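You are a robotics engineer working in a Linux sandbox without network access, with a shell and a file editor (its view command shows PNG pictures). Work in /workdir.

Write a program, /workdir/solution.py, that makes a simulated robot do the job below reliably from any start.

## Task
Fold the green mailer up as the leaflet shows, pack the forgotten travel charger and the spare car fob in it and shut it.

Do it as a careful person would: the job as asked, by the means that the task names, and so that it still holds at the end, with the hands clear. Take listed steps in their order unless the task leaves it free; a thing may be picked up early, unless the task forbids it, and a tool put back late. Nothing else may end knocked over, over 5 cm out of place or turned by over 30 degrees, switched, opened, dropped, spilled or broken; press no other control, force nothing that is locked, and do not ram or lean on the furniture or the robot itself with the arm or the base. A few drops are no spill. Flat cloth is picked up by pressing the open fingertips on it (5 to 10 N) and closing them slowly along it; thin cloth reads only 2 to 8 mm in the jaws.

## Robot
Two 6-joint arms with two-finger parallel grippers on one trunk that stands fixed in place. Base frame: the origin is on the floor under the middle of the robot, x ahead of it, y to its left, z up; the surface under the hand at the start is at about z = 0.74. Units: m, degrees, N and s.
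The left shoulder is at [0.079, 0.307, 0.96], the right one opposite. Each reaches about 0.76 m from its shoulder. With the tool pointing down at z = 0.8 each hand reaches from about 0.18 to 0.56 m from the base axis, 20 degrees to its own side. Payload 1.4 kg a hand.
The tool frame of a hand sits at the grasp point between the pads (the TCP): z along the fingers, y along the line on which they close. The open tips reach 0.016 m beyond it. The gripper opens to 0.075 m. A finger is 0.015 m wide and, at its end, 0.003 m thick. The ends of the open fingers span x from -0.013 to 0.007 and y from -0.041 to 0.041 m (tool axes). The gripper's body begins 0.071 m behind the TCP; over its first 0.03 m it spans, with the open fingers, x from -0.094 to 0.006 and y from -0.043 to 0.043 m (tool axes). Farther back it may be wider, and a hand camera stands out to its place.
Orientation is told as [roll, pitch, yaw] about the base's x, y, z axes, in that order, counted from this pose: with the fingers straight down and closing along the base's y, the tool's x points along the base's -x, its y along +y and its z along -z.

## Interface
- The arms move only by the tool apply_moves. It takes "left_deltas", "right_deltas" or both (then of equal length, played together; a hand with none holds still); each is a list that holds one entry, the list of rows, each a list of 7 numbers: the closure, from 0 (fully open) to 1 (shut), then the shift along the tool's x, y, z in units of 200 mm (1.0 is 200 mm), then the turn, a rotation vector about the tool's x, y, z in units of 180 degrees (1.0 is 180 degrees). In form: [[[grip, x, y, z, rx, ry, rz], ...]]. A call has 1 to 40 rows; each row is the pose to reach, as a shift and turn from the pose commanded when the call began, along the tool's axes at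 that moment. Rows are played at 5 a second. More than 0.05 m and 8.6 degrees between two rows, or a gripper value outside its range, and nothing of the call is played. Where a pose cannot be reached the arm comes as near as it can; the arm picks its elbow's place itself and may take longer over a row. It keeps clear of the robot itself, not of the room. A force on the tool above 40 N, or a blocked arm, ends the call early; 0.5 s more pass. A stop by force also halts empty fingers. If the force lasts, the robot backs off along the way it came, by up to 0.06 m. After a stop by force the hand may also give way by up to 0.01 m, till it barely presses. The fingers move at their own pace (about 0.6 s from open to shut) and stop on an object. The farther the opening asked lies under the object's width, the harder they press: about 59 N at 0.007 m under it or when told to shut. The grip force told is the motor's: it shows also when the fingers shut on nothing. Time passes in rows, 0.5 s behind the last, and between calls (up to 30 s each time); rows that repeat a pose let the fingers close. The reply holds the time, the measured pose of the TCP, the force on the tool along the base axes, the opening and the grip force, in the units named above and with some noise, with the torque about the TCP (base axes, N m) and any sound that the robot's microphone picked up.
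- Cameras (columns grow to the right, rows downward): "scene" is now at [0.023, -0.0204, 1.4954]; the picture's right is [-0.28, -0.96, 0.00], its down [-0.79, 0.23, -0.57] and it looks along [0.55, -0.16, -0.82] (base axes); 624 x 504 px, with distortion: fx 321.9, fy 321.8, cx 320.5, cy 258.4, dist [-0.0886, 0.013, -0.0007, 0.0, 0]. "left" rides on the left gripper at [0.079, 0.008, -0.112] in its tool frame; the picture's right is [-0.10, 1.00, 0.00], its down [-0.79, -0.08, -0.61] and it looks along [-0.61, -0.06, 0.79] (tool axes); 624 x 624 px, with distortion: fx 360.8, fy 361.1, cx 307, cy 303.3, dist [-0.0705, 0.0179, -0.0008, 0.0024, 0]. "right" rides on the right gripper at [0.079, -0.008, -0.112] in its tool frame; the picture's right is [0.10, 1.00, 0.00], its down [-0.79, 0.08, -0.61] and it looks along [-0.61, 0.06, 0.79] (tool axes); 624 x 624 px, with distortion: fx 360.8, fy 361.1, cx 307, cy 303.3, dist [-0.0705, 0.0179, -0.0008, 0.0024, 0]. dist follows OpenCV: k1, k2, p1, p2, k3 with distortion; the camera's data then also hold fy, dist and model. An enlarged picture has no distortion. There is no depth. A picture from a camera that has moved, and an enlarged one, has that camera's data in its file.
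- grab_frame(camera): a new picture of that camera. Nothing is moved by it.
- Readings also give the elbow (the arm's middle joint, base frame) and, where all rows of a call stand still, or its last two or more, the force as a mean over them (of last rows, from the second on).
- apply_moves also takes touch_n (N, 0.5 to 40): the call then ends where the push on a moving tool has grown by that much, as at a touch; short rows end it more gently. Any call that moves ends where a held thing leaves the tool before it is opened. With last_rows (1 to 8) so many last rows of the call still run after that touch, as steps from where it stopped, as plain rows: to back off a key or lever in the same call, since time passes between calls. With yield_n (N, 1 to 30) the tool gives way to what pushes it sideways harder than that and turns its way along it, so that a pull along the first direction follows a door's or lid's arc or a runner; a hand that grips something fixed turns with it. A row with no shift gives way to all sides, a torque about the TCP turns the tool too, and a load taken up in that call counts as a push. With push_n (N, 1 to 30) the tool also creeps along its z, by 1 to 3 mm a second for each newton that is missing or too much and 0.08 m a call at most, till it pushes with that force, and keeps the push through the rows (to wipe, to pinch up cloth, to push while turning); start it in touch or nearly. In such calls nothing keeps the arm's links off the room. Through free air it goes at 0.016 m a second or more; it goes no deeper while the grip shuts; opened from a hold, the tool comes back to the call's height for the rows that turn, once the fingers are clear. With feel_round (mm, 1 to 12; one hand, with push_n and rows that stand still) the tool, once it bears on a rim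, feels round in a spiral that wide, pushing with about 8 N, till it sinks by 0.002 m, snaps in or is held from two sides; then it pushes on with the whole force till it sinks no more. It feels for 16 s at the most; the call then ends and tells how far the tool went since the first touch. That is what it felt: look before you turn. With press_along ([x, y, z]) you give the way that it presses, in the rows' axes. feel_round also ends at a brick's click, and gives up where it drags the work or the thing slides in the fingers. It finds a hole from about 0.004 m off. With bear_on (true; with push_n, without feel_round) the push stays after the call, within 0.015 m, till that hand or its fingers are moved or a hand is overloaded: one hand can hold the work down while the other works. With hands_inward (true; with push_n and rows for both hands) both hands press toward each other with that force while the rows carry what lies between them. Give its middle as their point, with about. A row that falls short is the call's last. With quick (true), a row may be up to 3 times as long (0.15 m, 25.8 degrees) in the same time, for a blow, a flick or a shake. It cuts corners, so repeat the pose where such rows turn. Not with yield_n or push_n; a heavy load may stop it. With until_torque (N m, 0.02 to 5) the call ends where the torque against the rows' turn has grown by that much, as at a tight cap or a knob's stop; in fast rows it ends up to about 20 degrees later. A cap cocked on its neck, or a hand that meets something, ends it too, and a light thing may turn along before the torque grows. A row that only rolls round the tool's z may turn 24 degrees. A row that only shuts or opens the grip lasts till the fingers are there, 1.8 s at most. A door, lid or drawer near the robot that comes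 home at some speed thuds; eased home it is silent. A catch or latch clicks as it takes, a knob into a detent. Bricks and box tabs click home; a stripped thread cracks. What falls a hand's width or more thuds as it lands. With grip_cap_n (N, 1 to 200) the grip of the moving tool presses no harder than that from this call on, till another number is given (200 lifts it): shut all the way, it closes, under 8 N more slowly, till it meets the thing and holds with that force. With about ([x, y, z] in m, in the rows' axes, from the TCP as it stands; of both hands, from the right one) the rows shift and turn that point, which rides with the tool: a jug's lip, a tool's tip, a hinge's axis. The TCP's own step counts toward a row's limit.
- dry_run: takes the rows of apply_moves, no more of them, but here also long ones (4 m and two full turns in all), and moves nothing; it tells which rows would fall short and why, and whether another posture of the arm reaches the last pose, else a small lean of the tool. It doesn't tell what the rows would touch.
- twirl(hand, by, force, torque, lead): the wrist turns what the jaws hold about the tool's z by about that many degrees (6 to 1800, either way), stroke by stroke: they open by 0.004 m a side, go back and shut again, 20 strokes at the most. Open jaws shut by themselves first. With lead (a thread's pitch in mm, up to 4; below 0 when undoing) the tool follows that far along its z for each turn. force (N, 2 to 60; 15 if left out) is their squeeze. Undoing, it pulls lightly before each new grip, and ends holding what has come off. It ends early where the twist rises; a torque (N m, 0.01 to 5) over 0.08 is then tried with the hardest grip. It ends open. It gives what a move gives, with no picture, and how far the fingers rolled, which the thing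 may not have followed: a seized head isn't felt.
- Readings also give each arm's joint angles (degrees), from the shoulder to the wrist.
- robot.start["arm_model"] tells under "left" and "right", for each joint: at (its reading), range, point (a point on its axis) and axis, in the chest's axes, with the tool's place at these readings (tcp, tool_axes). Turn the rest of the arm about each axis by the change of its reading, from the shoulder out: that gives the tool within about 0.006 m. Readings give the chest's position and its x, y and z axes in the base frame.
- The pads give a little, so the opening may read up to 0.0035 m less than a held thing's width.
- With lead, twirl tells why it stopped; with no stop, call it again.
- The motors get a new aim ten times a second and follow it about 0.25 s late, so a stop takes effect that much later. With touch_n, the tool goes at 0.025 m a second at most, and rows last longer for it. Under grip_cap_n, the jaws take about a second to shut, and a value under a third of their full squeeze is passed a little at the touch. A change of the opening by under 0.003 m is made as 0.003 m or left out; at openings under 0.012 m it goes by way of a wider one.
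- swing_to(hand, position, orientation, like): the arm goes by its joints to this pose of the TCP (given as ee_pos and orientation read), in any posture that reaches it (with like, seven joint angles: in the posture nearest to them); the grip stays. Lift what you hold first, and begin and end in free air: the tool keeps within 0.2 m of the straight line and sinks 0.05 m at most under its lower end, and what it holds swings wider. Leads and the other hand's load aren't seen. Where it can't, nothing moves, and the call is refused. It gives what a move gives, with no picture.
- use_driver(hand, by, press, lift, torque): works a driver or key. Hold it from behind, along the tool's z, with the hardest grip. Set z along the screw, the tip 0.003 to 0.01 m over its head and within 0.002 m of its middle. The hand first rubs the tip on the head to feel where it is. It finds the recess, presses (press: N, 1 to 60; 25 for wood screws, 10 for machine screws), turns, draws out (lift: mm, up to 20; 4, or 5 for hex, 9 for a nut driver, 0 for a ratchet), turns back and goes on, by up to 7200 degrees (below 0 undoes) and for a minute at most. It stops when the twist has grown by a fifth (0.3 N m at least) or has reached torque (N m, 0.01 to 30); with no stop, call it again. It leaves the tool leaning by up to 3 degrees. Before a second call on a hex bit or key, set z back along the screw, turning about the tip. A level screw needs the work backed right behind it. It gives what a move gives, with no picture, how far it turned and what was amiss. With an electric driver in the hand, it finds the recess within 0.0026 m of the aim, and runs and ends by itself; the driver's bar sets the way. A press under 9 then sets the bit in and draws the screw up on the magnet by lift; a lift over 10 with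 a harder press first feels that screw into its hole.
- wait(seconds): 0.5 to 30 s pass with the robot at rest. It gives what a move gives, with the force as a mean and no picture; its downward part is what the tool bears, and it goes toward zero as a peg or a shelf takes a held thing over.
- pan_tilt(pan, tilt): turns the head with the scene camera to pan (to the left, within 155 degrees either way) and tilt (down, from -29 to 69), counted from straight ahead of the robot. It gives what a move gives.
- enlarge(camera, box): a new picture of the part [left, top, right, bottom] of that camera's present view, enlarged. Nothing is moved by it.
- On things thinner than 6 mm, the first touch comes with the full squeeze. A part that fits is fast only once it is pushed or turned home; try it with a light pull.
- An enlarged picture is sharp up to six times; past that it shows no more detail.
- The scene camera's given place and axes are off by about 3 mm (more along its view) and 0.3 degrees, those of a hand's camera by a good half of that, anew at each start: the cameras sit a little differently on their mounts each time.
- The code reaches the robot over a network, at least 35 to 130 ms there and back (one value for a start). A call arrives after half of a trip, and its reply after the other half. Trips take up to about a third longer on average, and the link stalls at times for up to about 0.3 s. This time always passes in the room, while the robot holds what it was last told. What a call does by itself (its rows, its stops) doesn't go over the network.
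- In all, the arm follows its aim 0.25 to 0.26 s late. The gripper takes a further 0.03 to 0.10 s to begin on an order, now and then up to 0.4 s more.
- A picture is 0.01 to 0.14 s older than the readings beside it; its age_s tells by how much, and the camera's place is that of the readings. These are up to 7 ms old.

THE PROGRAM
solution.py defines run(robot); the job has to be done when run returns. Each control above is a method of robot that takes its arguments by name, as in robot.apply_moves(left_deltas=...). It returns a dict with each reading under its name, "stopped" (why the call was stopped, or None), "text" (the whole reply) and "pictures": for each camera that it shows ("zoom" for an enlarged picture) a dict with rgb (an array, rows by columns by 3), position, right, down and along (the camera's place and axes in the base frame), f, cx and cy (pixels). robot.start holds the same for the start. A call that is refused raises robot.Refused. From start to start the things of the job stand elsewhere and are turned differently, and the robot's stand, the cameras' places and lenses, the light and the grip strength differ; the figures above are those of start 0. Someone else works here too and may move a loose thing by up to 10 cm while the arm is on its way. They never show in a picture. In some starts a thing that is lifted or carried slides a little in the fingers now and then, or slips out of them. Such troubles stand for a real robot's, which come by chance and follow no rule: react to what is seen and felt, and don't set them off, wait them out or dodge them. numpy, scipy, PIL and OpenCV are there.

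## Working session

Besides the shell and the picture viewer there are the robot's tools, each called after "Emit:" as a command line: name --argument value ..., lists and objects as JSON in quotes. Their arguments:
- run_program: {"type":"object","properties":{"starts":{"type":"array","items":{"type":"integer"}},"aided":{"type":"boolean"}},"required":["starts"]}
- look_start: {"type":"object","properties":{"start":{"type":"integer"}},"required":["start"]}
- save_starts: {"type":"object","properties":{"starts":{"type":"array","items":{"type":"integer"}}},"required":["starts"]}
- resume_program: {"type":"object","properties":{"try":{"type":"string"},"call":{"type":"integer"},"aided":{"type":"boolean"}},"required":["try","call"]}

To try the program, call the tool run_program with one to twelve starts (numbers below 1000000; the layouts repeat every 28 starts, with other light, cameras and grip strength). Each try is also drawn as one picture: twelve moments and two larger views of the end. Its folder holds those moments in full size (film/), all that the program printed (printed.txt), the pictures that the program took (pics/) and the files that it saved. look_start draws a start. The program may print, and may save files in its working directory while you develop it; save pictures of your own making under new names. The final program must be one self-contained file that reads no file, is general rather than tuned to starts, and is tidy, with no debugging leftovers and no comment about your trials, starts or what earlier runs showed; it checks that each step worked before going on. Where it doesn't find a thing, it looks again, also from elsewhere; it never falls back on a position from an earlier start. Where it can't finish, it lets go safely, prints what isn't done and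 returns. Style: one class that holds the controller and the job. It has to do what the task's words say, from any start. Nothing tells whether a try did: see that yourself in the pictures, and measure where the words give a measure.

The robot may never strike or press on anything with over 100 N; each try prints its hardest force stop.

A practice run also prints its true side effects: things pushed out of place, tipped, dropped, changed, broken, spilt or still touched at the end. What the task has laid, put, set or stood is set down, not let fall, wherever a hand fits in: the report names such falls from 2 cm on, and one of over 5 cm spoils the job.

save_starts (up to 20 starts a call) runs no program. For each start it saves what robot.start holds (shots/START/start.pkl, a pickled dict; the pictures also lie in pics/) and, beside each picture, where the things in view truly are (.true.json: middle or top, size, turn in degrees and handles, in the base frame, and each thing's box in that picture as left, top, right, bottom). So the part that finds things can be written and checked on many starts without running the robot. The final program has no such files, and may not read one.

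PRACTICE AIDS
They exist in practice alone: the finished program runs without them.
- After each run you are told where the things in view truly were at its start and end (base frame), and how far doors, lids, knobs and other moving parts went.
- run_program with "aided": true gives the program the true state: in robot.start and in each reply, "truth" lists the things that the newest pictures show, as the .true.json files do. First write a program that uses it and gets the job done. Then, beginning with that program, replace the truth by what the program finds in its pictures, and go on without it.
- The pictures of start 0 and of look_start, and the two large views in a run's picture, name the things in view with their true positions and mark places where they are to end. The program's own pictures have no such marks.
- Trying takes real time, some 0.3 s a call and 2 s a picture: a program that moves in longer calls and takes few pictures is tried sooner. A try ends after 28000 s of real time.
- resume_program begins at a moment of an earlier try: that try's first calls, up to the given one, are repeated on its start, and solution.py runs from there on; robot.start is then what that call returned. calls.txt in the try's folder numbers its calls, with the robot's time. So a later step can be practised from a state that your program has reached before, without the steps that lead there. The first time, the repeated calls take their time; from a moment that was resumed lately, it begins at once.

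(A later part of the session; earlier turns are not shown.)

```bash
cd /workdir && cat dev/l.sh && cat mkdev.sh && cat dev/x_inject.py && cat src/f_job.py
```

```text
#!/bin/sh
# l.sh RUN_START FROM [TO] : log lines between step headers
r=${1%_*}; s=${1#*_}; awk -v a="=== $2" -v b="=== ${3:-ZZZ}" 'index($0,a){p=1} index($0,b){p=0} p' /workdir/runs/${r}_start$s/log.txt | grep -v '^  File\|^    \|^Traceback\|END {' | cut -c1-${W:-170}
#!/bin/sh
cd /workdir; ./build.sh && (cat job.py dev/wrap.py $2; echo "OPTIONS=dict($1)") > solution.py; python3 -c "import solution"

class Dev(Dev):
    def press_rim(s,h):
        k=s.kind()
        if k==len(s.rolled) and not getattr(s,'injected',0):
            s.injected=1; s.say('INJECT press_rim')
            s.move({h:[s.behind_side((90,90,90),0,47,9,0)._replace(gap=0)]*2}); raise RuntimeError('injected')
        MailerJob.press_rim(s,h)
    def kind(s):
        if not hasattr(s,'kind_'): s.kind_=int(abs(s.robot.start['left_ee_pos'][0])*1e4+.5)%5
        return s.kind_
    def curl_tuck(s,h):
        if s.kind() in(2,3) and not getattr(s,'injected',0):
            s.injected=1; s.say('INJECT draw_nearer'); return s.draw_nearer()
        MailerJob.curl_tuck(s,h)
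    # ------------------------------------------------------------------ the job

    def steps(self):
        """The job's steps, each as: what it is, the action (given the number of tries so far), the creases
        that it moves with the ranges to search for them, and the test of its result."""
        def at_least(name, angle):
            return lambda: self.mailer[name] > angle

        first, second = self.lid_hand, OTHER[self.lid_hand]
        yield Step("learn where the hands truly are", lambda _: self.calibrate(FIRST_SIGHTS))
        for name in ITEMS:
            yield Step(f"clear the {name} out of the way", lambda _, name=name: self.make_handy(name), tries=6)
        yield Step("turn the flat mailer sideways", lambda _: self.drag(), {}, lambda: self.near_goal(12, 4.5), 10)
        yield Step("learn where the hands are over it", lambda _: self.calibrate(SECOND_SIGHTS))
        yield Step("kink the front wall", lambda tries: self.pry(second, 116, 23 + 2 * tries),
                   {"front": (0, 30)}, at_least("front", 6.5), 5)
        yield Step("kink the tuck flap", lambda tries: self.pry(first, 296, 25 + 2 * tries),
                   {"tuck": (0, 30)}, at_least("tuck", 6.5), 5)
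        yield Step("raise the back wall", lambda _: self.raise_back_wall(), {"back": (0, 100)}, at_least("back", 66))
        yield Step("raise the front wall", lambda _: self.raise_front_wall(),
                   {"front": (0, 100)}, at_least("front", 74))
        self.goal = dict(AHEAD, x=397)
        yield Step("turn the mailer to the front", lambda _: self.turn_round(), {"back": (55, 95)},
                   lambda: self.near_goal(25, 8))
        for hand, wall in ((second, "front"), (first, "front"), (first, "back"), (second, "back")):
            ear = f"{hand} {wall} ear"
            yield Step(f"fold in the {ear}", lambda tries, hand=hand, wall=wall: self.fold_ear(hand, wall, 6 * tries),
                       {ear: (0, 130)}, at_least(ear, 82))
        self.goal = dict(AHEAD, x=388)
        for hand in (second, first):
            self.clicks = 0
            yield Step(f"roll in the {hand} side", lambda _, hand=hand: self.roll_side(hand),
                       {f"{hand} outer": (0, 92)}, lambda hand=hand: hand in self.rolled, 4)
        for name in ITEMS:
            yield Step(f"pack the {name}", lambda _, name=name: self.pack(name), tries=5)
        for hand in HANDS:
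            yield Step(f"bend the {hand} wing", lambda tries, hand=hand: self.bend_wing(hand, 5 * tries),
                       {f"{hand} wing": (0, 130)}, at_least(f"{hand} wing", 87))
        yield Step("bend the tuck flap", lambda _: self.kink_tuck("left"))
        self.fixed.update(("front", "back", "left wing", "right wing"))
        self.mailer.update(front=89.0, back=90.0)
        yield Step("shut the lid", lambda _: self.work_on_lid("left"), {"lid": (0, 94), "tuck": (30, 110)},
                   at_least("lid", 86), 12)

    def attempt(self, step):
        """Does a step till it is seen to have worked, or as often as it may be tried."""
        for tries in range(step.tries):
            try:
                step.action(tries)
                self.look(step.ranges)
                acted = True
            except RuntimeError as trouble:
                print(f"{step.what}: {trouble}")
                self.withdraw()
                self.look(step.ranges)
                acted = False
            if step.test() if step.test else acted:
                return
        raise RuntimeError("it did not work in several tries")

    def run(self):
        doing = "find the mailer"
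        try:
            self.survey()
            for step in self.steps():
                doing = step.what
                self.attempt(step)
            self.rest()
            print("The mailer is folded, packed and shut.")
        except RuntimeError as trouble:
            print(f"Not done: {doing} and all after it ({trouble}).")
            self.withdraw()


def run(robot):
    MailerJob(robot).run()
```

```bash
cd /workdir && cat src/e_fold.py | sed -n '215,455p'
```

```text
        approach = ((75, 0, 35), (30, 0, 8)) if facing > 0 else ((60, 0, 75), (10, 0, 60))
        path = [Way(vec(270, -15, 175), tool(-90, 10))] * (facing > 0)
        self.move({hand: path + [shifted(ready, *offset) for offset in approach] + [ready]}, 210)
        self.move({hand: [push(angle, effort + angle / 70) for angle in (0, 30, 60, 90, 115, top)]}, 90)
        self.wait(5)
        self.move({hand: [push(115), push(90), push(65), shifted(push(65), 70, 0, 35)]}, 160)
        self.stand_by(hand, camera=-90 if facing > 0 else 0)

    def fold_ear(self, hand, wall, extra):
        self.hold(OTHER[hand], "lid" if wall == "back" else "front wall")
        facing = 1 if wall == "back" else -1
        hinge = vec(93, facing * (HALF_DEPTH + 22 / np.tan(np.radians(self.mailer[wall]))), 22)
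        self.overbend_flap(hand, hinge, facing, 30, 146 + 4 * facing + extra, 0)

    @staticmethod
    def behind_side(angles, tilt, lean, gap, force, clear=0.0):
        """The inner finger pushing near the end of the side's inner wall, the other one outside."""
        at, inward = along_chain(U, HALF_WIDTH, (WALL, RIM), angles, WALL + RIM + 51)
        axes = tool(-90, lean, tilt)
        thickness = 3 if inward @ axes[:, 1] > 0 else 0
        return Way(at + 0.55 * lean * V - clear * inward, axes, gap, (5 if lean else 0, gap / 2 + thickness, TIP),
                   force * inward)

    def get_under_side(self, hand):
        """Has the holding hand tip the box a little, so that the fingers can slide under a flat side."""
        holder, _, held, frame = self.held
        under = Way(vec(218, 0, 10), tool(-90, 0, 55))
        self.move({holder: [turned(shifted(held, 0, 0, 0), spin(V, 4.5), HALF_WIDTH * U)]}, 80, frame)
        self.move({hand: [shifted(under, 37, 0, 30)]}, 200)
        self.move({hand: [shifted(under, 34, 0, 1), under]}, 80)
        self.move({holder: [held]}, 80, frame)

    def stand_side_up(self, hand, outer):
        """Stands up a side that has sprung open with its inner wall already bent in. The outer finger does that,
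        so that the inner wall keeps clear of the ears."""
        def outside(angle, tilt, lean, force=0.0, gap=OPEN, clear=0.0):
            at, inward = along_chain(U, HALF_WIDTH, (), (angle,), 52)
            return Way(at + 0.55 * lean * V - clear * inward, tool(-90, lean, tilt), gap, (5, -gap / 2, TIP),
                       force * inward)

        ready = outside(outer, 62, 20, clear=10)
        self.move({hand: [shifted(backed(ready, 70), 15, 0, 25), backed(ready, 70), ready]})
        self.move({hand: [outside(max(outer, 70), 48, 34, 1.2), outside(91, 34, 44, 2), outside(91, 14, 47, 2, 58),
                          self.behind_side((90, 57, 55), 8, 47, 55, 1.3)]}, 70, glide=True)

    def roll_side(self, hand):
        """Stands a side up, rolls its inner wall over the ears and presses it home."""
        holder = OTHER[hand]
        self.hold(holder, "lid")
        names = [f"{hand} {part}" for part in SIDE_PARTS]
        found = vec(*map(self.mailer.get, names)) if self.mailer[names[0]] < 80 else vec(90, 80, 95)
        stages = [stage for stage in ROLL if sum(stage[-1][0]) > found.sum() + 10] or ROLL[-1:]
        if found[0] < 14:
            self.get_under_side(hand)
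        elif found[0] < 80 and found[1] + found[2] > 78:
            self.stand_side_up(hand, found[0])
            stages = ROLL[-1:]
        else:
            ready = self.behind_side(found, *stages[0][0][1:-1], 0, 10)
            self.move({hand: [shifted(backed(ready, 70), 15, 0, 25), backed(ready, 70), ready]})
        for stage in stages:
            path = [self.behind_side(np.maximum(angles, found), *manner) for angles, *manner in stage]
            self.mailer.update(zip(names, np.maximum(found, sprung_back(stage[-1][0]))))
            self.move({hand: path}, np.interp(sum(stage[0][0]), (30, 180), (100, 60)), glide=True)
            if np.linalg.norm(self.where(hand, path[-1].point).at - path[-1].at) > 18:
                raise RuntimeError("the side wall jams")
        stand_up = spin(U, 89.5 - self.mailer["back"])
        self.move({holder: [turned(self.held.way, stand_up, (0, HALF_DEPTH, 0))]}, 60, self.held.frame)
        self.mailer.update(zip(names, sprung_back((90, 80, 112))))
        self.press_rim(hand)
        self.rolled.add(hand)
        self.fixed.update(f"{hand} {part}" for part in DOUBLED)
        self.mailer.update({f"{hand} {part}": angle for part, angle in DOUBLED.items()}, front=88, back=88)
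        self.let_go(hand, "double wall", LIGHT_GRIP)

    def press_rim(self, hand):
        """Squeezes the double wall shut, and leans on its rim with the palm till both tabs have clicked home."""
        squeezing = self.behind_side((90, 90, 90), 0, 47, 9, 0)._replace(gap=0)
        for force in (19, 22, 25, 25, 25, 25):
            self.move({hand: [squeezing] * 2})
            if not self.holds_card(hand):
                raise RuntimeError("the side wall does not close")
            palm = Way(self.where(hand, PALM).at * (1, 1, 0) + 70 * UP, tool(-90, 48), 0, PALM)
            self.move({hand: [palm._replace(force=-share * force * UP) for share in (0, 0, 0.4, 1, 1, 1)]}, 60,
                      squeeze=5, partly=True)
            if self.clicks < 2:
                self.move({hand: [palm, shifted(palm, 0, 0, 10)._replace(gap=20)]}, 80, squeeze=5)
            if self.clicks >= 2:
                return
        raise RuntimeError("the tabs do not click home")

    # ------------------------------------------------------------------ the lid

    def bend_wing(self, hand, extra):
        self.hold(OTHER[hand], "lid")
        self.overbend_flap(hand, vec(84.8, HALF_DEPTH, 134), 1, 35, 153 + extra, 1.3)

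    def kink_tuck(self, hand):
        """Pinches the tuck flap and rolls it forward, as far as the wings allow."""
        flap = Way(vec(55, HALF_DEPTH, 202), tool(0, 65))

        def at(angle, gap=0, force=(0, 0, 0)):
            return on_lid(flap, 90, -angle / 30, angle)._replace(gap=gap, force=force)

        self.release()
        start = on_lid(flap, self.mailer["back"], self.mailer["lid"], self.mailer["tuck"])._replace(gap=50)
        self.move({hand: [backed(start, 100), start]}, 180)
        self.pinch(hand, start)
        self.move({hand: [at(angle, 0, V - 6 * UP) for angle in (15, 40, 60, 84)]}, 100)
        self.wait(5)
        if not self.holds_card(hand):
            raise RuntimeError("the tuck flap has slipped out of the fingers")
        self.move({hand: [at(62), at(45), at(45, 30), at(45, 30), backed(at(45, 30), 70)]}, 120)
        self.mailer["tuck"] = 46.0
        self.stand_by(hand)

    @staticmethod
    def on_tuck(lid, tuck, distance, force=0.0, clear=0.0):
        """A fingertip that pushes on the tuck flap's face at a distance from its crease."""
        at, inward = along_chain(V, HALF_DEPTH, (WALL, LID), (90, lid, tuck), WALL + LID + distance)
        axes = tool(0, 40, np.interp(lid + tuck, (70, 160), (0, 30)), -90)
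        return Way(at - (4.5 + clear) * inward, axes, force=force * inward)

    @staticmethod
    def on_tuck_edge(lid, tuck, force=0.0, clear=0.0):
        """The fingers' slanted ridge that pushes the tuck flap's free edge toward the lid's hinge."""
        at = along_chain(V, HALF_DEPTH, (WALL, LID), (90, lid, tuck), WALL + LID + TUCK)[0]
        axes = tool(-90, np.interp(tuck, (47, 65, 90, 120), (14, 16, 23, 32)))
        radius = at - (0, HALF_DEPTH, WALL + CARD / 2)
        push = 100 * np.cross(U, radius) / (radius @ radius) - force * unit(radius)
        return Way(at - clear * axes @ unit(vec(-1, 0, 1)), axes, 0, (-16.3, 0, TIP - 11.3), push * (force > 0))

    @staticmethod
    def backstop(force=0.0, clear=0.0, height=0.0):
        """A fingertip behind the back wall that keeps the box from sliding."""
        return Way(vec(-10, 63.5 + clear, 48 + height), tool(0, 45, 14, 90), force=-force * V)

    def set_backstop(self, hand):
        self.move({hand: [BEHIND_BOX, self.backstop(0, 31, 20), self.backstop(0, 11), self.backstop()]}, 200)

    def clear_backstop(self, hand):
        self.move({hand: [self.backstop(0, 20), self.backstop(0, 31, 40), BEHIND_BOX]}, 200)
        self.stand_by()

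    def train_lid(self, hand):
        """Swings the lid down once, so that it stays half shut with the wings inside."""
        def pushes(first, last):
            return [self.on_tuck(lid, tuck + lid / 14, 24, lid / 40) for lid in np.linspace(first, last, 4)]

        stop, start, tuck = OTHER[hand], self.mailer["lid"], self.mailer["tuck"]
        ready = self.on_tuck(start, tuck, 24, clear=15)
        self.move({hand: [shifted(ready, 110, 0, 40), shifted(ready, 0, 0, 25), ready]}, 200)
        self.move({hand: pushes(start, 50)}, 80)
        self.set_backstop(stop)
        self.move({hand: pushes(50, 78), stop: [self.backstop(force) for force in (0, 0.3, 0.6, 1)]}, 80)
        self.wait(4)
        clear = self.on_tuck(41, tuck, 24, clear=35)
        self.move({hand: [self.on_tuck(60, tuck + 2, 24), self.on_tuck(41, tuck, 24), clear,
                          shifted(clear, 140, 0, 10)], stop: [self.backstop()]}, 150)
        self.mailer["lid"] = 41.0
        self.clear_backstop(stop)

    def curl_tuck(self, hand):
        """Bends the tuck flap further by its edge, so that a push on its face no longer slips."""
        stop, lid, tuck = OTHER[hand], self.mailer["lid"], self.mailer["tuck"]
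        ready = self.on_tuck_edge(lid, tuck, clear=14)
        self.move({hand: [shifted(ready, 150, 0, 40), shifted(ready, 0, 0, 30), ready]}, 200)
        self.set_backstop(stop)
        self.move({hand: [self.on_tuck_edge(lid, tuck + 2, 0.5), self.on_tuck_edge(46, max(tuck + 5, 65), 1.8),
                          self.on_tuck_edge(44, 90, 2.5), self.on_tuck_edge(42, 122, 3.2)],
                   stop: [self.backstop(force) for force in (0, 0.5, 1, 1.8)]}, 60)
        self.wait(5)
        clear = self.on_tuck_edge(46, 66, clear=20)
        self.move({hand: [self.on_tuck_edge(44, 90, 1), self.on_tuck_edge(46, 66), clear, shifted(clear, 0, 0, 25),
                          shifted(clear, 150, 0, 40)], stop: [self.backstop()]}, 100)
        self.clear_backstop(stop)

    @staticmethod
    def astride_tuck(lid, tuck, distance, force=0.0, gap=OPEN, clear=0.0):
        """The near finger's pad that pushes on the tuck flap's face, with the far finger over the lid."""
        at, inward = along_chain(V, HALF_DEPTH, (WALL, LID), (90, lid, tuck), WALL + LID + distance)
        axes = tool(0, 42, np.interp(lid + tuck, (125, 160, 180), (11, 14, 31)), -90)
        return Way(at - clear * inward, axes, gap, (5, gap / 2, TIP), force * inward)

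    def tuck_in(self, hand):
        """Pushes the tuck flap in high over the front wall, and then the lid down till the flap stays inside.
        The finger slides toward the crease at first. The arm gives way, so each stage's lag is made up for."""
        stop, start = OTHER[hand], (self.mailer["lid"], self.mailer["tuck"], 51)
        ready = self.astride_tuck(*start, clear=35)
        self.move({hand: [shifted(ready, 150, 0, 20), ready, self.astride_tuck(*start, clear=8)]}, 200)
        self.set_backstop(stop)
        lag = np.zeros(3)
        for stage in ((*start, 0.5), *TUCK_PUSHES):
            way = self.astride_tuck(*stage)
            self.move({hand: [way._replace(at=way.at + lag)], stop: [self.backstop(0.9 * stage[3])]}, 55, glide=True)
            slid = max(self.where(stop).at[1] - self.backstop().at[1], 0) * V
            miss = (way.at + slid - self.where(hand, way.point).at) * (V + UP)
            lag = np.clip(lag + 0.8 * miss, -9, 9)
        eased = shifted(self.astride_tuck(68, 104, 39, gap=52), *slid)
        clear = shifted(eased, 0, -14, 6)._replace(gap=OPEN, point=(5, OPEN / 2, TIP))
        self.move({hand: [eased._replace(force=V), clear, shifted(clear, 0, 0, 65), shifted(clear, 150, 0, 80)],
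                   stop: [self.backstop(1), self.backstop(0, slid[1])]}, 100, glide=True)
        self.clear_backstop(stop)

    def draw_nearer(self):
        """Pushes a box that has been shoved away back to its goal, with a fingertip of each hand behind it."""
        def behind(clear=0.0, height=0.0):
            return shifted(self.backstop(0, clear, height), 65, 0, 0)

        beside, goal = BEHIND_BOX._replace(at=vec(160, 75, 100)), dict(self.goal, y=self.mailer["y"])
        self.move(dict.fromkeys(HANDS, [beside, behind(22, 15), behind(8)]), 200)
        self.move(dict.fromkeys(HANDS, [behind()] * 2), 60, goal)
        self.mailer.update(goal)
        self.move(dict.fromkeys(HANDS, [behind(20), behind(25, 25), beside]), 200)
        self.stand_by()

    def press_lid(self, hand):
        def on_top(lid, force=0.0, clear=0.0):
            at, inward = along_chain(V, HALF_DEPTH, (WALL,), (90, lid), WALL + 88)
            return Way(at - (3.5 + clear) * inward, tool(0, 38), force=force * inward)

        lid = self.mailer["lid"]
        self.move({hand: [shifted(on_top(lid, clear=40), 110, 0, 10), on_top(lid, clear=25)]}, 200)
        self.move({hand: [on_top(lid), on_top(max(lid, 78), 3), on_top(90, 5), on_top(91, 8)]}, 60)
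        self.wait(7)
        self.move({hand: [on_top(90), on_top(90, clear=70)]}, 150)
        self.stand_by(hand)

    def work_on_lid(self, hand):
        """Does the next thing that the lid needs on its way down."""
        if self.mailer["lid"] < 30:
            return self.train_lid(hand)
        if not self.near_goal(50, 10):
            return self.draw_nearer()
        if self.mailer["lid"] < 76:
            self.look_from_side(OTHER[hand])
        lid, tuck = self.mailer["lid"], self.mailer["tuck"]
        if lid > 73 or (lid > 57 and tuck > 96):
            return self.press_lid(hand)
        return self.curl_tuck(hand) if tuck < 59 else self.tuck_in(hand)
```

```bash
cd /workdir && W=200 dev/l.sh 057_173 "shut the lid" | head -90
```

```text
[490 t576] === shut the lid (wall 1153)
[492 t579]  l[0,55,212] e[1,0,-1] F[-5,2,-2] | 
[494 t582]  l[0,-53,143] e[-3,3,4] F[1,0,2] |  L42 T65
[496 t586]  r[-10,64,48] e[1,0,-2] F[2,1,0] | 
[498 t588]  l[0,-74,81] e[1,-2,0] F[-1,1,2] r[-10,64,48] e[1,-2,-3] F[2,0,0] |  L73
[501 t596]  l[140,-37,205] e[1,1,-1] F[0,-1,0] r[-10,64,48] e[1,0,-1] F[-1,-1,0] |  x409 L43 charger[412, 30, 179, 13]
[503 t598]  r[160,100,120] e[-1,2,0] F[3,-1,0] |  T48
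[505 t600]  l[270,375,175] e[0,-1,0] F[-1,-2,-1] r[270,375,175] e[-2,2,-2] F[2,0,1] | 
[506 t600] LOOK(2.3s) x406(-2.7) y-4(+1.3) yaw-90(-0.2) L38(-5) T50(+2)
[508 t604]  r[186,-30,258] e[0,1,-2] F[0,0,0] | 
[511 t606]  r[270,375,175] e[0,2,1] F[2,1,1] | 
[511 t606] SIDE x406(-2.7) y-4(+1.3) yaw-90(-0.2) L45(+2) T47(-1)
[513 t610]  l[0,-93,154] e[-2,0,2] F[1,0,1] | 
[515 t613]  r[-10,64,48] e[0,1,-3] F[6,1,-2] | 
[517 t616]  l[0,-35,95] e[2,-3,-1] F[-3,0,1] r[-10,64,48] e[0,3,0] F[5,1,0] |  x414 yaw-93 T116 charger[418, 31, 177, 13] fob[416, -38, 179, 11]
[520 t626]  l[150,-96,175] e[-1,1,0] F[3,0,1] r[-10,64,48] e[1,3,0] F[2,-1,0] | 
[522 t628]  r[160,100,120] e[2,-2,0] F[0,0,-1] |  T68
[524 t631]  l[270,375,175] e[0,0,0] F[1,-2,-1] r[270,375,175] e[-2,1,-1] F[4,-1,0] | 
[525 t631] LOOK(2.3s) x411(-2.7) y-3(+1.4) yaw-93(+0.2) L44(+1) T54(-14)
[527 t635]  r[186,-30,258] e[2,1,-2] F[1,-1,2] | 
[530 t637]  r[270,375,175] e[-1,1,1] F[-1,0,1] | 
[530 t637] SIDE x411(-2.7) y-3(+1.4) yaw-93(+0.2) L45(+2) T66(-1)
[532 t639]  l[0,-73,138] e[-2,1,3] F[-2,1,0] | 
[534 t643]  r[-10,64,48] e[-1,1,-3] F[3,1,0] | 
[536 t644]  l[0,-70,130] e[-1,0,1] F[0,-1,0] r[-10,64,48] e[0,-1,-3] F[-4,-1,1] | 
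[538 t645]  l[0,-70,110] e[0,1,1] F[0,0,0] r[-10,64,48] e[-1,-2,-2] F[2,1,0] |  L52 T78
[540 t646]  l[0,-64,103] e[0,-1,0] F[-3,0,1] r[-10,64,48] e[0,-3,-1] F[-2,-2,0] |  L54 T87
[542 t647]  l[0,-52,105] e[1,0,0] F[-4,1,0] r[-10,64,48] e[0,-4,0] F[2,-1,0] |  L50 T103
[544 t648]  l[0,-41,105] e[1,-1,1] F[-4,1,1] r[-10,64,48] e[-1,-4,0] F[6,0,-2] |  L47 T116
[546 t650]  l[0,-43,93] e[0,7,4] F[0,0,1] r[-10,64,48] e[-1,-4,0] F[4,0,1] |  L52 T128
[548 t651]  l[0,-52,80] e[0,13,6] F[0,-1,1] r[-10,64,48] e[-1,-4,0] F[4,-1,1] |  L56
[550 t652]  l[0,-57,66] e[-2,15,13] F[0,0,0] r[-10,64,48] e[-1,-4,0] F[3,1,2] |  L58 T125
[552 t656]  l[150,-67,158] e[1,0,-1] F[-1,0,-1] r[-10,64,48] e[0,1,0] F[0,-1,1] |  y-2 yaw-95 L35 charger[419, 33, 175, 13] fob[416, -37, 177, 11]
[554 t658]  r[160,100,120] e[1,-1,-2] F[4,0,-1] |  T69
[556 t660]  l[270,375,175] e[-1,-2,0] F[-1,-1,-1] r[270,375,175] e[-3,0,-1] F[-3,0,-1] | 
[557 t660] LOOK(2.5s) x413(-2.0) y-1(+0.7) yaw-95(+0.3) L36(+1) T66(-3)
[559 t664]  r[186,-30,258] e[1,1,1] F[-1,0,0] | 
[562 t665]  r[270,375,175] e[-1,1,1] F[0,1,2] | 
[562 t665] SIDE x413(-2.0) y-1(+0.7) yaw-95(+0.3) L36(+2) T68(-1)
[564 t668]  l[0,-61,155] e[0,1,3] F[-2,0,1] | 
[566 t671]  r[-10,64,48] e[1,1,-3] F[3,1,0] | 
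[568 t672]  l[0,-59,148] e[1,0,1] F[2,-1,0] r[-10,64,48] e[1,-1,-3] F[-2,-1,-1] | 
[570 t674]  l[0,-70,110] e[1,1,1] F[1,0,0] r[-10,64,48] e[0,-3,-1] F[0,0,0] |  L50 T82
[572 t675]  l[0,-64,103] e[1,1,0] F[0,0,2] r[-10,64,48] e[0,-3,-2] F[1,-1,-1] |  T92
[574 t676]  l[0,-53,104] e[3,2,-2] F[-3,1,1] r[-10,64,48] e[0,-4,-1] F[4,-1,1] |  L49 T106
[576 t677]  l[0,-43,106] e[3,4,0] F[-2,0,1] r[-10,64,48] e[1,-5,-1] F[0,-1,1] |  L44 T119 fob[414, -37, 176, 11]
[578 t678]  l[0,-47,94] e[3,11,5] F[0,1,1] r[-10,64,48] e[1,-5,-1] F[2,-1,2] |  L49 T128
[580 t680]  l[0,-55,79] e[1,14,6] F[-1,1,1] r[-10,64,48] e[1,-5,-1] F[2,0,0] |  L55 T125
[582 t681]  l[0,-57,66] e[0,14,11] F[-1,2,3] r[-10,64,48] e[1,-5,-1] F[2,-1,1] |  L58
[584 t684]  l[150,-67,158] e[3,-1,-4] F[1,0,-1] r[-10,64,48] e[1,0,-1] F[0,-1,0] |  y1 yaw-98 RI97 L34 charger[419, 37, 172, 13] fob[413, -33, 174, 11]
[586 t687]  r[160,100,120] e[0,0,-5] F[3,1,-1] |  T69
[588 t688]  l[270,375,175] e[1,-1,0] F[-3,0,-1] r[270,375,175] e[-2,2,-1] F[3,0,1] | 
[589 t688] LOOK(2.3s) x412(-3.0) y3(+1.6) yaw-97(+0.5) L34(+1) T57(-11)
[591 t692]  r[186,-30,258] e[0,1,-2] F[0,0,-1] | 
[594 t694]  r[270,375,175] e[-2,1,1] F[-1,0,1] | 
[594 t694] SIDE x412(-3.0) y3(+1.6) yaw-97(+0.5) L35(+1) T65(-3)
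[596 t697]  l[0,-58,161] e[0,1,5] F[0,0,1] | 
[598 t700]  r[-10,64,48] e[0,0,-4] F[4,1,1] | 
[600 t701]  l[0,-57,153] e[1,1,2] F[1,0,1] r[-10,64,48] e[1,-2,-4] F[1,0,0] | 
[602 t703]  l[0,-71,109] e[2,1,2] F[-3,2,0] r[-10,64,48] e[1,-3,-3] F[0,0,1] |  L51 T80 fob[411, -32, 173, 11]
[604 t704]  l[0,-64,102] e[3,1,1] F[-2,0,1] r[-10,64,48] e[1,-5,-2] F[4,0,-1] |  T91
[606 t705]  l[0,-53,104] e[3,1,-1] F[-3,1,1] r[-10,64,48] e[1,-5,-2] F[-2,-1,1] |  L50 T105
[608 t706]  l[0,-43,106] e[2,5,2] F[0,0,2] r[-10,64,48] e[1,-5,-2] F[1,-1,1] |  L44 T122
[610 t707]  l[0,-48,93] e[2,12,5] F[-1,1,2] r[-10,64,48] e[1,-5,-2] F[3,0,1] |  L50 T128
[612 t709]  l[0,-55,79] e[1,14,7] F[-1,1,1] r[-10,64,48] e[1,-5,-2] F[3,-2,0] |  L55 T126
[614 t710]  l[0,-57,65] e[-1,15,13] F[-3,3,1] r[-10,64,48] e[1,-5,-2] F[2,-1,0] |  L58
[616 t714]  l[150,-67,158] e[1,0,-2] F[-2,-1,-1] r[-10,64,48] e[0,0,0] F[0,0,0] |  y5 yaw-101 L34 charger[420, 41, 168, 13] fob[409, -29, 171, 11]
[618 t716]  r[160,100,120] e[-2,0,0] F[1,0,0] |  T70
[620 t718]  l[270,375,175] e[-1,0,1] F[1,0,0] r[270,375,175] e[-2,1,-1] F[2,-1,1] | 
[621 t718] LOOK(2.2s) x411(-2.9) y6(+1.2) yaw-101(+0.2) L34(+1) T58(-11)
[623 t722]  l[55,72,48] e[0,0,0] F[-1,0,0] r[55,72,48] e[0,0,-1] F[2,0,1] | 
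[625 t724]  l[55,64,48] e[-2,5,0] F[2,0,0] r[55,64,48] e[1,1,1] F[-1,0,0] |  x396 yaw-93 L35 charger[397, 42, 176, 13] fob[396, -29, 179, 11]
[627 t726]  l[160,75,100] e[-1,0,-1] F[2,0,0] r[160,75,100] e[-1,1,0] F[1,0,0] | 
[629 t727]  l[270,375,175] e[1,2,1] F[1,-1,0] r[270,375,175] e[0,-1,0] F[-1,1,0] | 
[630 t727] LOOK(2.4s) x393(-1.9) y7(+1.6) yaw-93(+0.5) L37(+1) T62(-8)
[632 t732]  r[186,-30,258] e[2,0,-2] F[0,0,1] | 
[635 t733]  r[270,375,175] e[-2,0,0] F[-1,0,0] | 
[635 t733] SIDE x393(-1.9) y7(+1.6) yaw-93(+0.5) L37(+2) T69(-0)
[637 t736]  l[0,-61,153] e[2,1,0] F[-4,1,0] | 
[639 t740]  r[-10,64,48] e[1,0,-3] F[2,0,0] | 
[641 t740]  l[0,-59,145] e[1,-1,0] F[-3,2,0] r[-10,64,48] e[0,-2,-2] F[2,1,0] |  T72
[643 t742]  l[0,-70,111] e[2,1,1] F[-2,1,2] r[-10,64,48] e[1,-4,-1] F[0,-1,0] |  L49 T82
[645 t743]  l[0,-64,103] e[3,2,-1] F[-1,1,1] r[-10,64,48] e[1,-4,-1] F[4,0,0] |  L52 T93
[647 t744]  l[0,-54,105] e[4,2,-2] F[-3,1,1] r[-10,64,48] e[1,-5,-1] F[0,-1,0] |  x394 L48 T105
[649 t745]  l[0,-43,106] e[3,4,1] F[-4,2,2] r[-10,64,48] e[1,-5,-1] F[2,-1,1] |  L44 T119 fob[394, -30, 179, 11]
[651 t746]  l[0,-47,93] e[2,10,4] F[1,-1,1] r[-10,64,48] e[1,-5,-1] F[2,-1,1] |  L49 T128
[653 t748]  l[0,-54,80] e[1,13,7] F[-1,0,1] r[-10,64,48] e[1,-5,-1] F[2,-2,1] |  L54 T125
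[655 t749]  l[0,-57,66] e[0,14,10] F[-1,1,1] r[-10,64,48] e[1,-5,-1] F[2,-1,1] |  L58
[657 t752]  l[150,-67,158] e[-1,0,-4] F[0,0,-1] r[-10,64,48] e[1,-1,-1] F[-1,0,0] |  y7 L34 charger[396, 44, 174, 13] fob[394, -28, 178, 11]
[659 t755]  r[160,100,120] e[2,2,-3] F[2,0,0] |  T70
```

```bash
cd /workdir && sed -i 's/r\\\[0,64,48\\\]/r\\[-10,64,48\\]/' dev/tk.py; cat dev/tk.py; python3 dev/tk.py 057_168 057_171 057_173 057_177 057_181 057_183 057_185 057_187 057_195 | cut -c1-220; grep -n "TUCK_PUSHES" -A6 src/a_head.py
```

```text
import sys,re
for r in sys.argv[1:]:
    a,b=r.split('_'); L=open(f'/workdir/runs/{a}_start{b}/log.txt').read().split('=== shut the lid')[1].split('\n')
    st={'L':0,'T':0,'x':0,'yaw':0,'B':90}; out=[]; n=0
    for l in L:
        if '|' in l:
            for k,v in re.findall(r' (L|T|x|yaw|B)(-?\d+)',l.split('|')[1]): st[k]=int(v)
        if 'SIDE' in l:
            n+=1; out.append('\n  '+' '.join(re.findall(r'(?:x|yaw|L|T)-?\d+\S*',l))+':')
        m=re.search(r'l\[0,(-?\d+),(\d+)\] e(\S+) F\S+.* r\[-10,64,48\] e(\S+)',l)
        if m: out.append(f"L{st['L']}T{st['T']}x{st['x']}")
    print(r,' '.join(out[:int(__import__('os').environ.get('N',28))]))
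057_168 L73T66x0 
  x389(-1.7) yaw-93(-0.3) L45(+2) T47(-3): 
  x387(-2.1) yaw-92(-0.2) L45(+2) T46(-3): L41T116x389 
  x388(-2.1) yaw-93(-0.2) L45(+2) T66(-2): L43T67x389 L52T75x389 L52T85x387 L50T100x387 L46T114x387 L51T124x387 L56T121x387 L61T121x387 
  x386(-2.4) yaw-94(+0.5) L61(+2) T104(-2):
057_171 L73T62x0 
  x397(+0.6) yaw-92(+0.4) L45(+2) T46(-2): L41T114x398 
  x399(+0.6) yaw-93(+0.5) L45(+1) T66(-1): L43T67x398 L51T76x398 L56T81x396 L54T96x396 L50T112x396 L54T122x396 L57T120x396 L60T120x396 
  x398(-0.1) yaw-94(+0.3) L60(+2) T105(-1):
057_173 L73T65x0 
  x406(-2.7) yaw-90(-0.2) L45(+2) T47(-1): L43T116x414 
  x411(-2.7) yaw-93(+0.2) L45(+2) T66(-1): L43T68x414 L52T78x414 L54T87x414 L50T103x414 L47T116x414 L52T128x414 L56T128x414 L58T125x414 
  x413(-2.0) yaw-95(+0.3) L36(+2) T68(-1): L35T69x414 L50T82x414 L50T92x414 L49T106x414 L44T119x414 L49T128x414 L55T125x414 L58T125x414 
  x412(-3.0) yaw-97(+0.5) L35(+1) T65(-3): L34T69x414 L51T80x414 L51T91x414 L50T105x414 L44T122x414 L50T128x414
057_177 L77T57x0 
  x410(-0.1) yaw-93(+0.3) L48(+2) T45(-2): 
  x392(+0.2) yaw-90(+0.2) L47(+2) T45(-2): L46T113x399 
  x398(+0.2) yaw-92(-0.6) L47(+2) T64(-1): L46T69x399 L54T74x399 L57T83x397 L54T97x397 L50T112x397 L55T123x397 L62T118x397 L66T118x397 
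  x398(-0.0) yaw-92(-0.3) L67(+1) T104(-0):
057_181 L75T62x0 
  x400(-1.7) yaw-88(-0.0) L47(+2) T44(-3): 
  x400(-1.7) yaw-88(-0.0) L47(+2) T45(-3): 
  x400(-1.6) yaw-88(-0.0) L47(+2) T44(-3): 
  x400(-1.7) yaw-88(-0.1) L47(+2) T44(-3): 
  x400(-1.7) yaw-88(-0.0) L47(+2) T45(-3): 
  x400(-1.6) yaw-88(-0.0) L47(+2) T44(-3): 
  x400(-1.7) yaw-88(-0.0) L47(+2) T45(-3): 
  x400(-1.6) yaw-88(-0.0) L47(+2) T44(-3): 
  x400(-1.7) yaw-88(-0.0) L47(+2) T44(-3): 
  x400(-1.6) yaw-88(-0.0) L47(+2) T45(-3): 
  x400(-1.7) yaw-88(-0.0) L47(+2) T44(-3):
057_183 L76T60x0 
  x417(+3.9) yaw-90(+0.0) L48(+2) T46(-2): 
  x391(+2.9) yaw-90(-0.1) L47(+2) T46(-1): L43T115x392 
  x395(+3.4) yaw-92(+0.1) L47(+2) T66(-1): L45T67x392 L53T76x392 L55T86x390 L52T98x390 L48T115x390 L56T115x392 L60T115x392 L68T115x392 
  x396(+3.1) yaw-94(-0.6) L67(+1) T105(+0):
057_185 L74T62x0 
  x405(-3.5) yaw-93(+0.1) L46(+2) T45(-3): 
  x393(-4.3) yaw-91(+0.3) L45(+2) T45(-3): L42T114x401 
  x396(-3.6) yaw-92(+0.1) L45(+1) T64(-2): L44T66x399 L53T75x399 L56T82x399 L56T95x399 L50T112x399 L55T123x399 L58T120x399 L61T120x399 
  x395(-4.4) yaw-93(-0.6) L63(+2) T105(-0):
057_187 L75T60x0 
  x410(+0.3) yaw-89(-0.1) L46(+2) T46(-1): 
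  x391(+0.6) yaw-90(+0.1) L46(+2) T46(-1): L44T115x396 
  x396(+0.3) yaw-91(-0.3) L46(+1) T65(-2): L44T67x396 L53T74x396 L58T79x396 L56T93x396 L52T111x396 L55T122x396 L58T122x396 L60T119x396 
  x397(+0.8) yaw-92(+0.3) L62(+2) T103(-2):
057_195 L72T63x0 
  x399(-3.4) yaw-91(+0.1) L44(+2) T46(-1): 
  x391(-3.6) yaw-91(-0.5) L44(+2) T46(-1): L42T116x397 
  x393(-3.6) yaw-92(+0.2) L44(+2) T66(-1): L42T67x395 L51T76x395 L56T82x395 L54T94x395 L50T113x395 L52T124x395 L54T124x395 L54T121x395 
  x391(-3.3) yaw-94(-0.4) L35(+1) T66(-1): L34T67x393 L50T79x393 L52T87x393 L50T98x393 L46T114x393 L49T124x393 L53T120x393 L57T120x393 
  x390(-3.4) yaw-96(+0.3) L36(+1) T68(-1): L35T68x393 L50T78x393 L53T87x391 L51T100x391 L46T116x391
179:TUCK_PUSHES = ((53, 72, 46, 1.4), (54, 83, 43, 2), (51, 97, 41, 2.7), (49, 112, 40, 3.3), (55, 113, 40, 3.4, 54),
180-               (61, 113, 40, 3.4, 52), (68, 112, 39, 3.4, 52))
181-DOUBLED = {"front ear": 90, "back ear": 90, "outer": 90, "rim": 82, "inner": 98}
182-
183-
```

```bash
cd /workdir && W=220 dev/l.sh 057_181 "shut the lid" | head -30; cat runs/057_start181/printed.txt | head -30
```

```text
[585 t629] === shut the lid (wall 1325)
[587 t632]  l[0,55,212] e[-1,0,1] F[2,-1,1] | 
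[589 t634]  l[0,-53,143] e[-3,3,3] F[0,-1,2] |  L45 T62
[591 t639]  r[-10,64,48] e[0,1,-2] F[2,1,0] | 
[593 t641]  l[0,-74,81] e[0,-2,-1] F[-2,1,2] r[-10,64,48] e[0,-1,-1] F[2,0,1] |  L75
[596 t648]  l[140,-37,205] e[0,2,-1] F[0,1,0] r[-10,64,48] e[0,1,0] F[1,0,0] |  L44
[598 t650]  r[160,100,120] e[-1,0,-4] F[0,1,-1] |  T47
[600 t652]  l[270,375,175] e[0,-1,0] F[-2,0,-1] r[270,375,175] e[-2,1,0] F[0,0,0] | 
[601 t652] LOOK(2.5s) x400(-1.7) y-9(-5.1) yaw-88(-0.0) L47(+2) T44(-3)
[603 t656]  r[186,-30,258] e[0,0,-2] F[-1,0,0] | 
[606 t657]  r[270,375,175] e[-2,0,3] F[0,0,1] | 
[606 t657] SIDE x400(-1.7) y-9(-5.1) yaw-88(-0.0) L47(+2) T44(-3)
[608 t662]  l[0,-96,153] e[-1,0,1] F[2,-3,1] | 
[609 t662]   !! right hand would fall short: row 10, 11, 12 (row 10: the arm would meet the other arm; short by 0.012 m and 1.0 degrees; no clear posture reaches the last pose from here; it does with the tool turned 
[610 t664]  r[-10,64,48] e[34,32,30] F[-4,-1,0] | 
[610 t664] WITHDRAW
RuntimeError: a pose on the way is out of reach
[630 t678]   !! right hand would fall short: row 1, 2, 3, 4, 5, 6, 7 (row 1: joint 4 at its end (1 is at the shoulder); short by 0.01 m and 0.0 degrees; no clear posture reaches the last pose from here; it does with 
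[632 t680] LOOK(2.4s) x400(-1.7) y-9(-5.1) yaw-88(-0.0) L47(+2) T46(-2)
[634 t686]  r[186,-30,258] e[0,0,0] F[-1,-2,0] | 
[637 t687]  r[270,375,175] e[-2,0,2] F[-2,0,0] | 
[637 t687] SIDE x400(-1.7) y-9(-5.1) yaw-88(-0.0) L47(+2) T45(-3)
[639 t691]  l[0,-96,152] e[-1,-1,2] F[1,0,1] | 
[640 t691]   !! right hand would fall short: row 10, 11, 12 (row 10: the arm would meet the other arm; short by 0.012 m and 1.0 degrees; another posture of the arm reaches the last pose)
[641 t694]  r[-10,64,48] e[34,30,32] F[-4,-1,0] | 
[641 t694] WITHDRAW
RuntimeError: a pose on the way is out of reach
[661 t708]   !! right hand would fall short: row 1, 2, 3, 4, 5, 6, 7 (row 1: joint 4 at its end (1 is at the shoulder); short by 0.01 m and 0.0 degrees; no clear posture reaches the last pose from here; it does with 
[663 t709] LOOK(2.2s) x400(-1.6) y-9(-5.1) yaw-88(-0.0) L47(+2) T46(-2)
[665 t715]  r[186,-30,258] e[0,0,0] F[-2,0,-1] | 
roll in the left side: injected
roll in the left side: the side wall does not close
roll in the left side: the side wall does not close
shut the lid: a pose on the way is out of reach
shut the lid: a pose on the way is out of reach
shut the lid: a pose on the way is out of reach
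shut the lid: a pose on the way is out of reach
shut the lid: a pose on the way is out of reach
shut the lid: a pose on the way is out of reach
shut the lid: a pose on the way is out of reach
shut the lid: a pose on the way is out of reach
shut the lid: a pose on the way is out of reach
shut the lid: a pose on the way is out of reach
shut the lid: a pose on the way is out of reach
Not done: shut the lid and all after it (it did not work in several tries).
```

```bash
cd /workdir && ls runs/057_start181 | head -30; ls runs/057_start181/pics | tail -5; sed -n '604,613p' runs/057_start181/calls.txt | cut -c1-300; grep -n "would meet" runs/057_start181/log.txt | head -2 | cut -c1-400; cat dev/wrap.py | head -80
```

```text
calls.txt
film
film.png
log.txt
meta.pkl
pics
printed.txt
solution.py
state_115.pkl
state_132.pkl
state_158.pkl
state_182.pkl
state_194.pkl
state_204.pkl
state_226.pkl
state_248.pkl
state_270.pkl
state_30.pkl
state_303.pkl
state_472.pkl
state_503.pkl
state_52.pkl
state_529.pkl
state_546.pkl
state_568.pkl
state_585.pkl
state_6.pkl
state_74.pkl
state_82.pkl
state_98.pkl
964_zoom.png
968_right.json
968_right.png
997_zoom.json
997_zoom.png
604 656.1 s grab_frame
605 656.3 s dry_run
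606 657.4 s apply_moves
607 657.8 s dry_run
608 661.9 s apply_moves
609 662.0 s dry_run
610 664.3 s apply_moves
611 664.4 s dry_run
612 665.4 s apply_moves
613 665.4 s dry_run
358:[609 t662]   !! right hand would fall short: row 10, 11, 12 (row 10: the arm would meet the other arm; short by 0.012 m and 1.0 degrees; no clear posture reaches the last pose from here; it does with the tool turned 
377:[640 t691]   !! right hand would fall short: row 10, 11, 12 (row 10: the arm would meet the other arm; short by 0.012 m and 1.0 degrees; another posture of the arm reaches the last pose)


# ---------------- dev wrapper
import pickle,time,glob,traceback
np.set_printoptions(precision=1,suppress=True,linewidth=220)
TN={'front wall':'front','back wall':'back','lid':'lid','tuck flap':'tuck'}
for _h in HANDS: TN.update({f'{_h} front ear':f'{_h} front ear',f'{_h} back ear':f'{_h} back ear',f'{_h} lid wing':f'{_h} wing',f'{_h} outer wall':f'{_h} outer',f'{_h} wall top':f'{_h} rim',f'{_h} inner wall':f'{_h} inner'})
def short(n): return ''.join(w[0] for w in n.split()).upper()
class Done(BaseException): pass
class Dev(MailerJob):
    def __init__(s,robot,resume=None,until=None):
        s.f=open('log.txt','w',buffering=1); s.n=0; s.t0=time.time(); s.truth={}; s.items={}; s.meta=[]; s.until=until; s.skip=None; s.shown={}
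        if resume:
            ds=[pickle.load(open(f,'rb')) for r in resume.split() for f in glob.glob(f'/workdir/runs/{r}*/state_*.pkl')]
            key=lambda d:abs(d['reading']['t']-robot.start['t'])+sum(100*np.abs(np.subtract(d['reading'][h+'_ee_pos'],robot.start[h+'_ee_pos'])).sum() for h in HANDS)
            d=min(ds,key=key); print('resume mismatch %.2f'%key(d),file=s.f); s.skip=d.pop('what'); s.__dict__.update(d); s.robot=robot; s.rolled=d.get('rolled',set()); s.held=s.held and Hold(*s.held[:2],Way(*s.held[2]),s.held[3])
        else: MailerJob.__init__(s,robot)
        s.note(robot.start)
    def say(s,*a): print(f"[{s.n} t{s.reading['t']:.0f}]",*a,file=s.f)
    def note(s,r):
        for t in r.get('truth') or []:
            if t['name']=='green mailer': s.truth.update(x=1000*t['centre'][0],y=1000*t['centre'][1],yaw=t['yaw'],tilt=t['tilt'])
            elif t['name'][13:] in TN: s.truth[TN[t['name'][13:]]]=t['now']
            elif t['name'].split()[-1] in ITEMS: s.items[t['name'].split()[-1]]=vec(1000*t['centre'][0],1000*t['centre'][1],t['yaw'],1000*t['centre'][2]-740)
    def call(s,name,**kw):
        s.n+=1; r=MailerJob.call(s,name,**kw); s.note(r)
        for x in r.get('text','').split('\n'):
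            if any(w in x for w in('of reach','short','heard','stopped')): s.say('  !!',x[:200])
        return r
    def changes(s):
        o=''
        for k,v in s.truth.items():
            if abs(v-s.shown.get(k,0))>=1.5: o+=f' {short(k) if k in CREASES else k}{v:.0f}'; s.shown[k]=v
        for k,v in s.items.items():
            if np.abs(wrap(v-s.shown.get(k,v))).max()>=2: o+=f' {k}{np.round(v).astype(int).tolist()}'; s.shown[k]=v
            s.shown.setdefault(k,v)
        return o
    def move(s,paths,speed=180,frame=None,**k):
        try: MailerJob.move(s,paths,speed,frame,**k)
        finally:
            o=''
            for h,p in paths.items():
                w=s.where(h,p[-1].point,frame); i=lambda v:str(np.round(v).astype(int).tolist()).replace(' ','')
                o+=f" {h[0]}{i(p[-1].at)} e{i(w.at-p[-1].at)} F{i(s.reading[h+'_ft_force'])}"+(f' w{s.width(h):.1f}' if abs(s.width(h)-p[-1].gap)>1.5 else '')
            s.say(o,'|',s.changes())
    def report(s,tag):
        m,t=s.mailer,s.truth
        o=' '.join(f"{k}{m[k]:.0f}({wrap(m[k]-t.get(k,m[k])):+.1f})" for k in('x','y','yaw'))
        s.say(tag,o,' '.join(f"{short(k)}{m[k]:.0f}({m[k]-t.get(k,m[k]):+.0f})" for k in CREASES if k not in s.fixed and (abs(m[k])>3 or abs(t.get(k,0))>3)))
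    def look(s,ranges=None):
        before=dict(s.mailer); t=time.process_time()
        try: MailerJob.look(s,ranges)
        finally: s.meta.append(dict(n=s.n,before=before,ranges=ranges,fixed=set(s.fixed),truth=dict(s.truth),after=dict(s.mailer),wood=dict(s.wood))); s.report(f'LOOK({time.process_time()-t:.1f}s)')
    def relocate(s): MailerJob.relocate(s); s.report('RELOCATE')
    def read_table(s,v): MailerJob.read_table(s,v); s.say('table',s.front_edge,s.back_limit)
    def fit_item(s,v,n,*a):
        f,q=MailerJob.fit_item(s,v,n,*a); p=vec(*f.values()); d=p-s.items.get(n,np.r_[p,0])[:3]; d[2]=(d[2]+90)%180-90; s.say('item',n,p,'err',d,f'{q:.2f}'); return f,q
    def sight_blank(s,h):
        k=len(s.sightings[h]); MailerJob.sight_blank(s,h)
        if len(s.sightings[h])==k: s.say('no sighting',h)
    def fit_errors(s,h):
        m=MailerJob.fit_errors(s,h); s.last_fit=getattr(s,'last_fit',{}); s.last_fit[h]=(s.errors[h].copy(),m); return m
    def calibrate(s,p):
        try: MailerJob.calibrate(s,p)
        finally:
            for h,(e,m) in getattr(s,'last_fit',{}).items(): s.say('cal',h,e,'misfit',m)
    def feel_table(s,h,w):
        z=s.errors[h][8]; MailerJob.feel_table(s,h,w); s.say('  table dz %.1f'%(s.errors[h][8]-z))
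    def look_from_side(s,h): MailerJob.look_from_side(s,h); s.report('SIDE')
    def is_packed(s,n): r=MailerJob.is_packed(s,n); s.say('packed?',n,r,s.items.get(n)); return r
    def survey(s):
        if not s.skip: MailerJob.survey(s)
    def withdraw(s): s.say('WITHDRAW'); traceback.print_exc(limit=-3,file=s.f) if __import__('sys').exc_info()[0] else 0; MailerJob.withdraw(s)
    def attempt(s,step):
        if s.skip and step.what!=s.skip: return
        s.skip=None
        d=dict({k:v for k,v in s.__dict__.items() if k not in('robot','f','t0','meta','until','skip')},what=step.what)
        if s.held: d['held']=(*s.held[:2],tuple(s.held.way),s.held.frame)
        try: pickle.dump(d,open(f'state_{s.n}.pkl','wb'))
        except Exception as e: s.say('no state',e)
```

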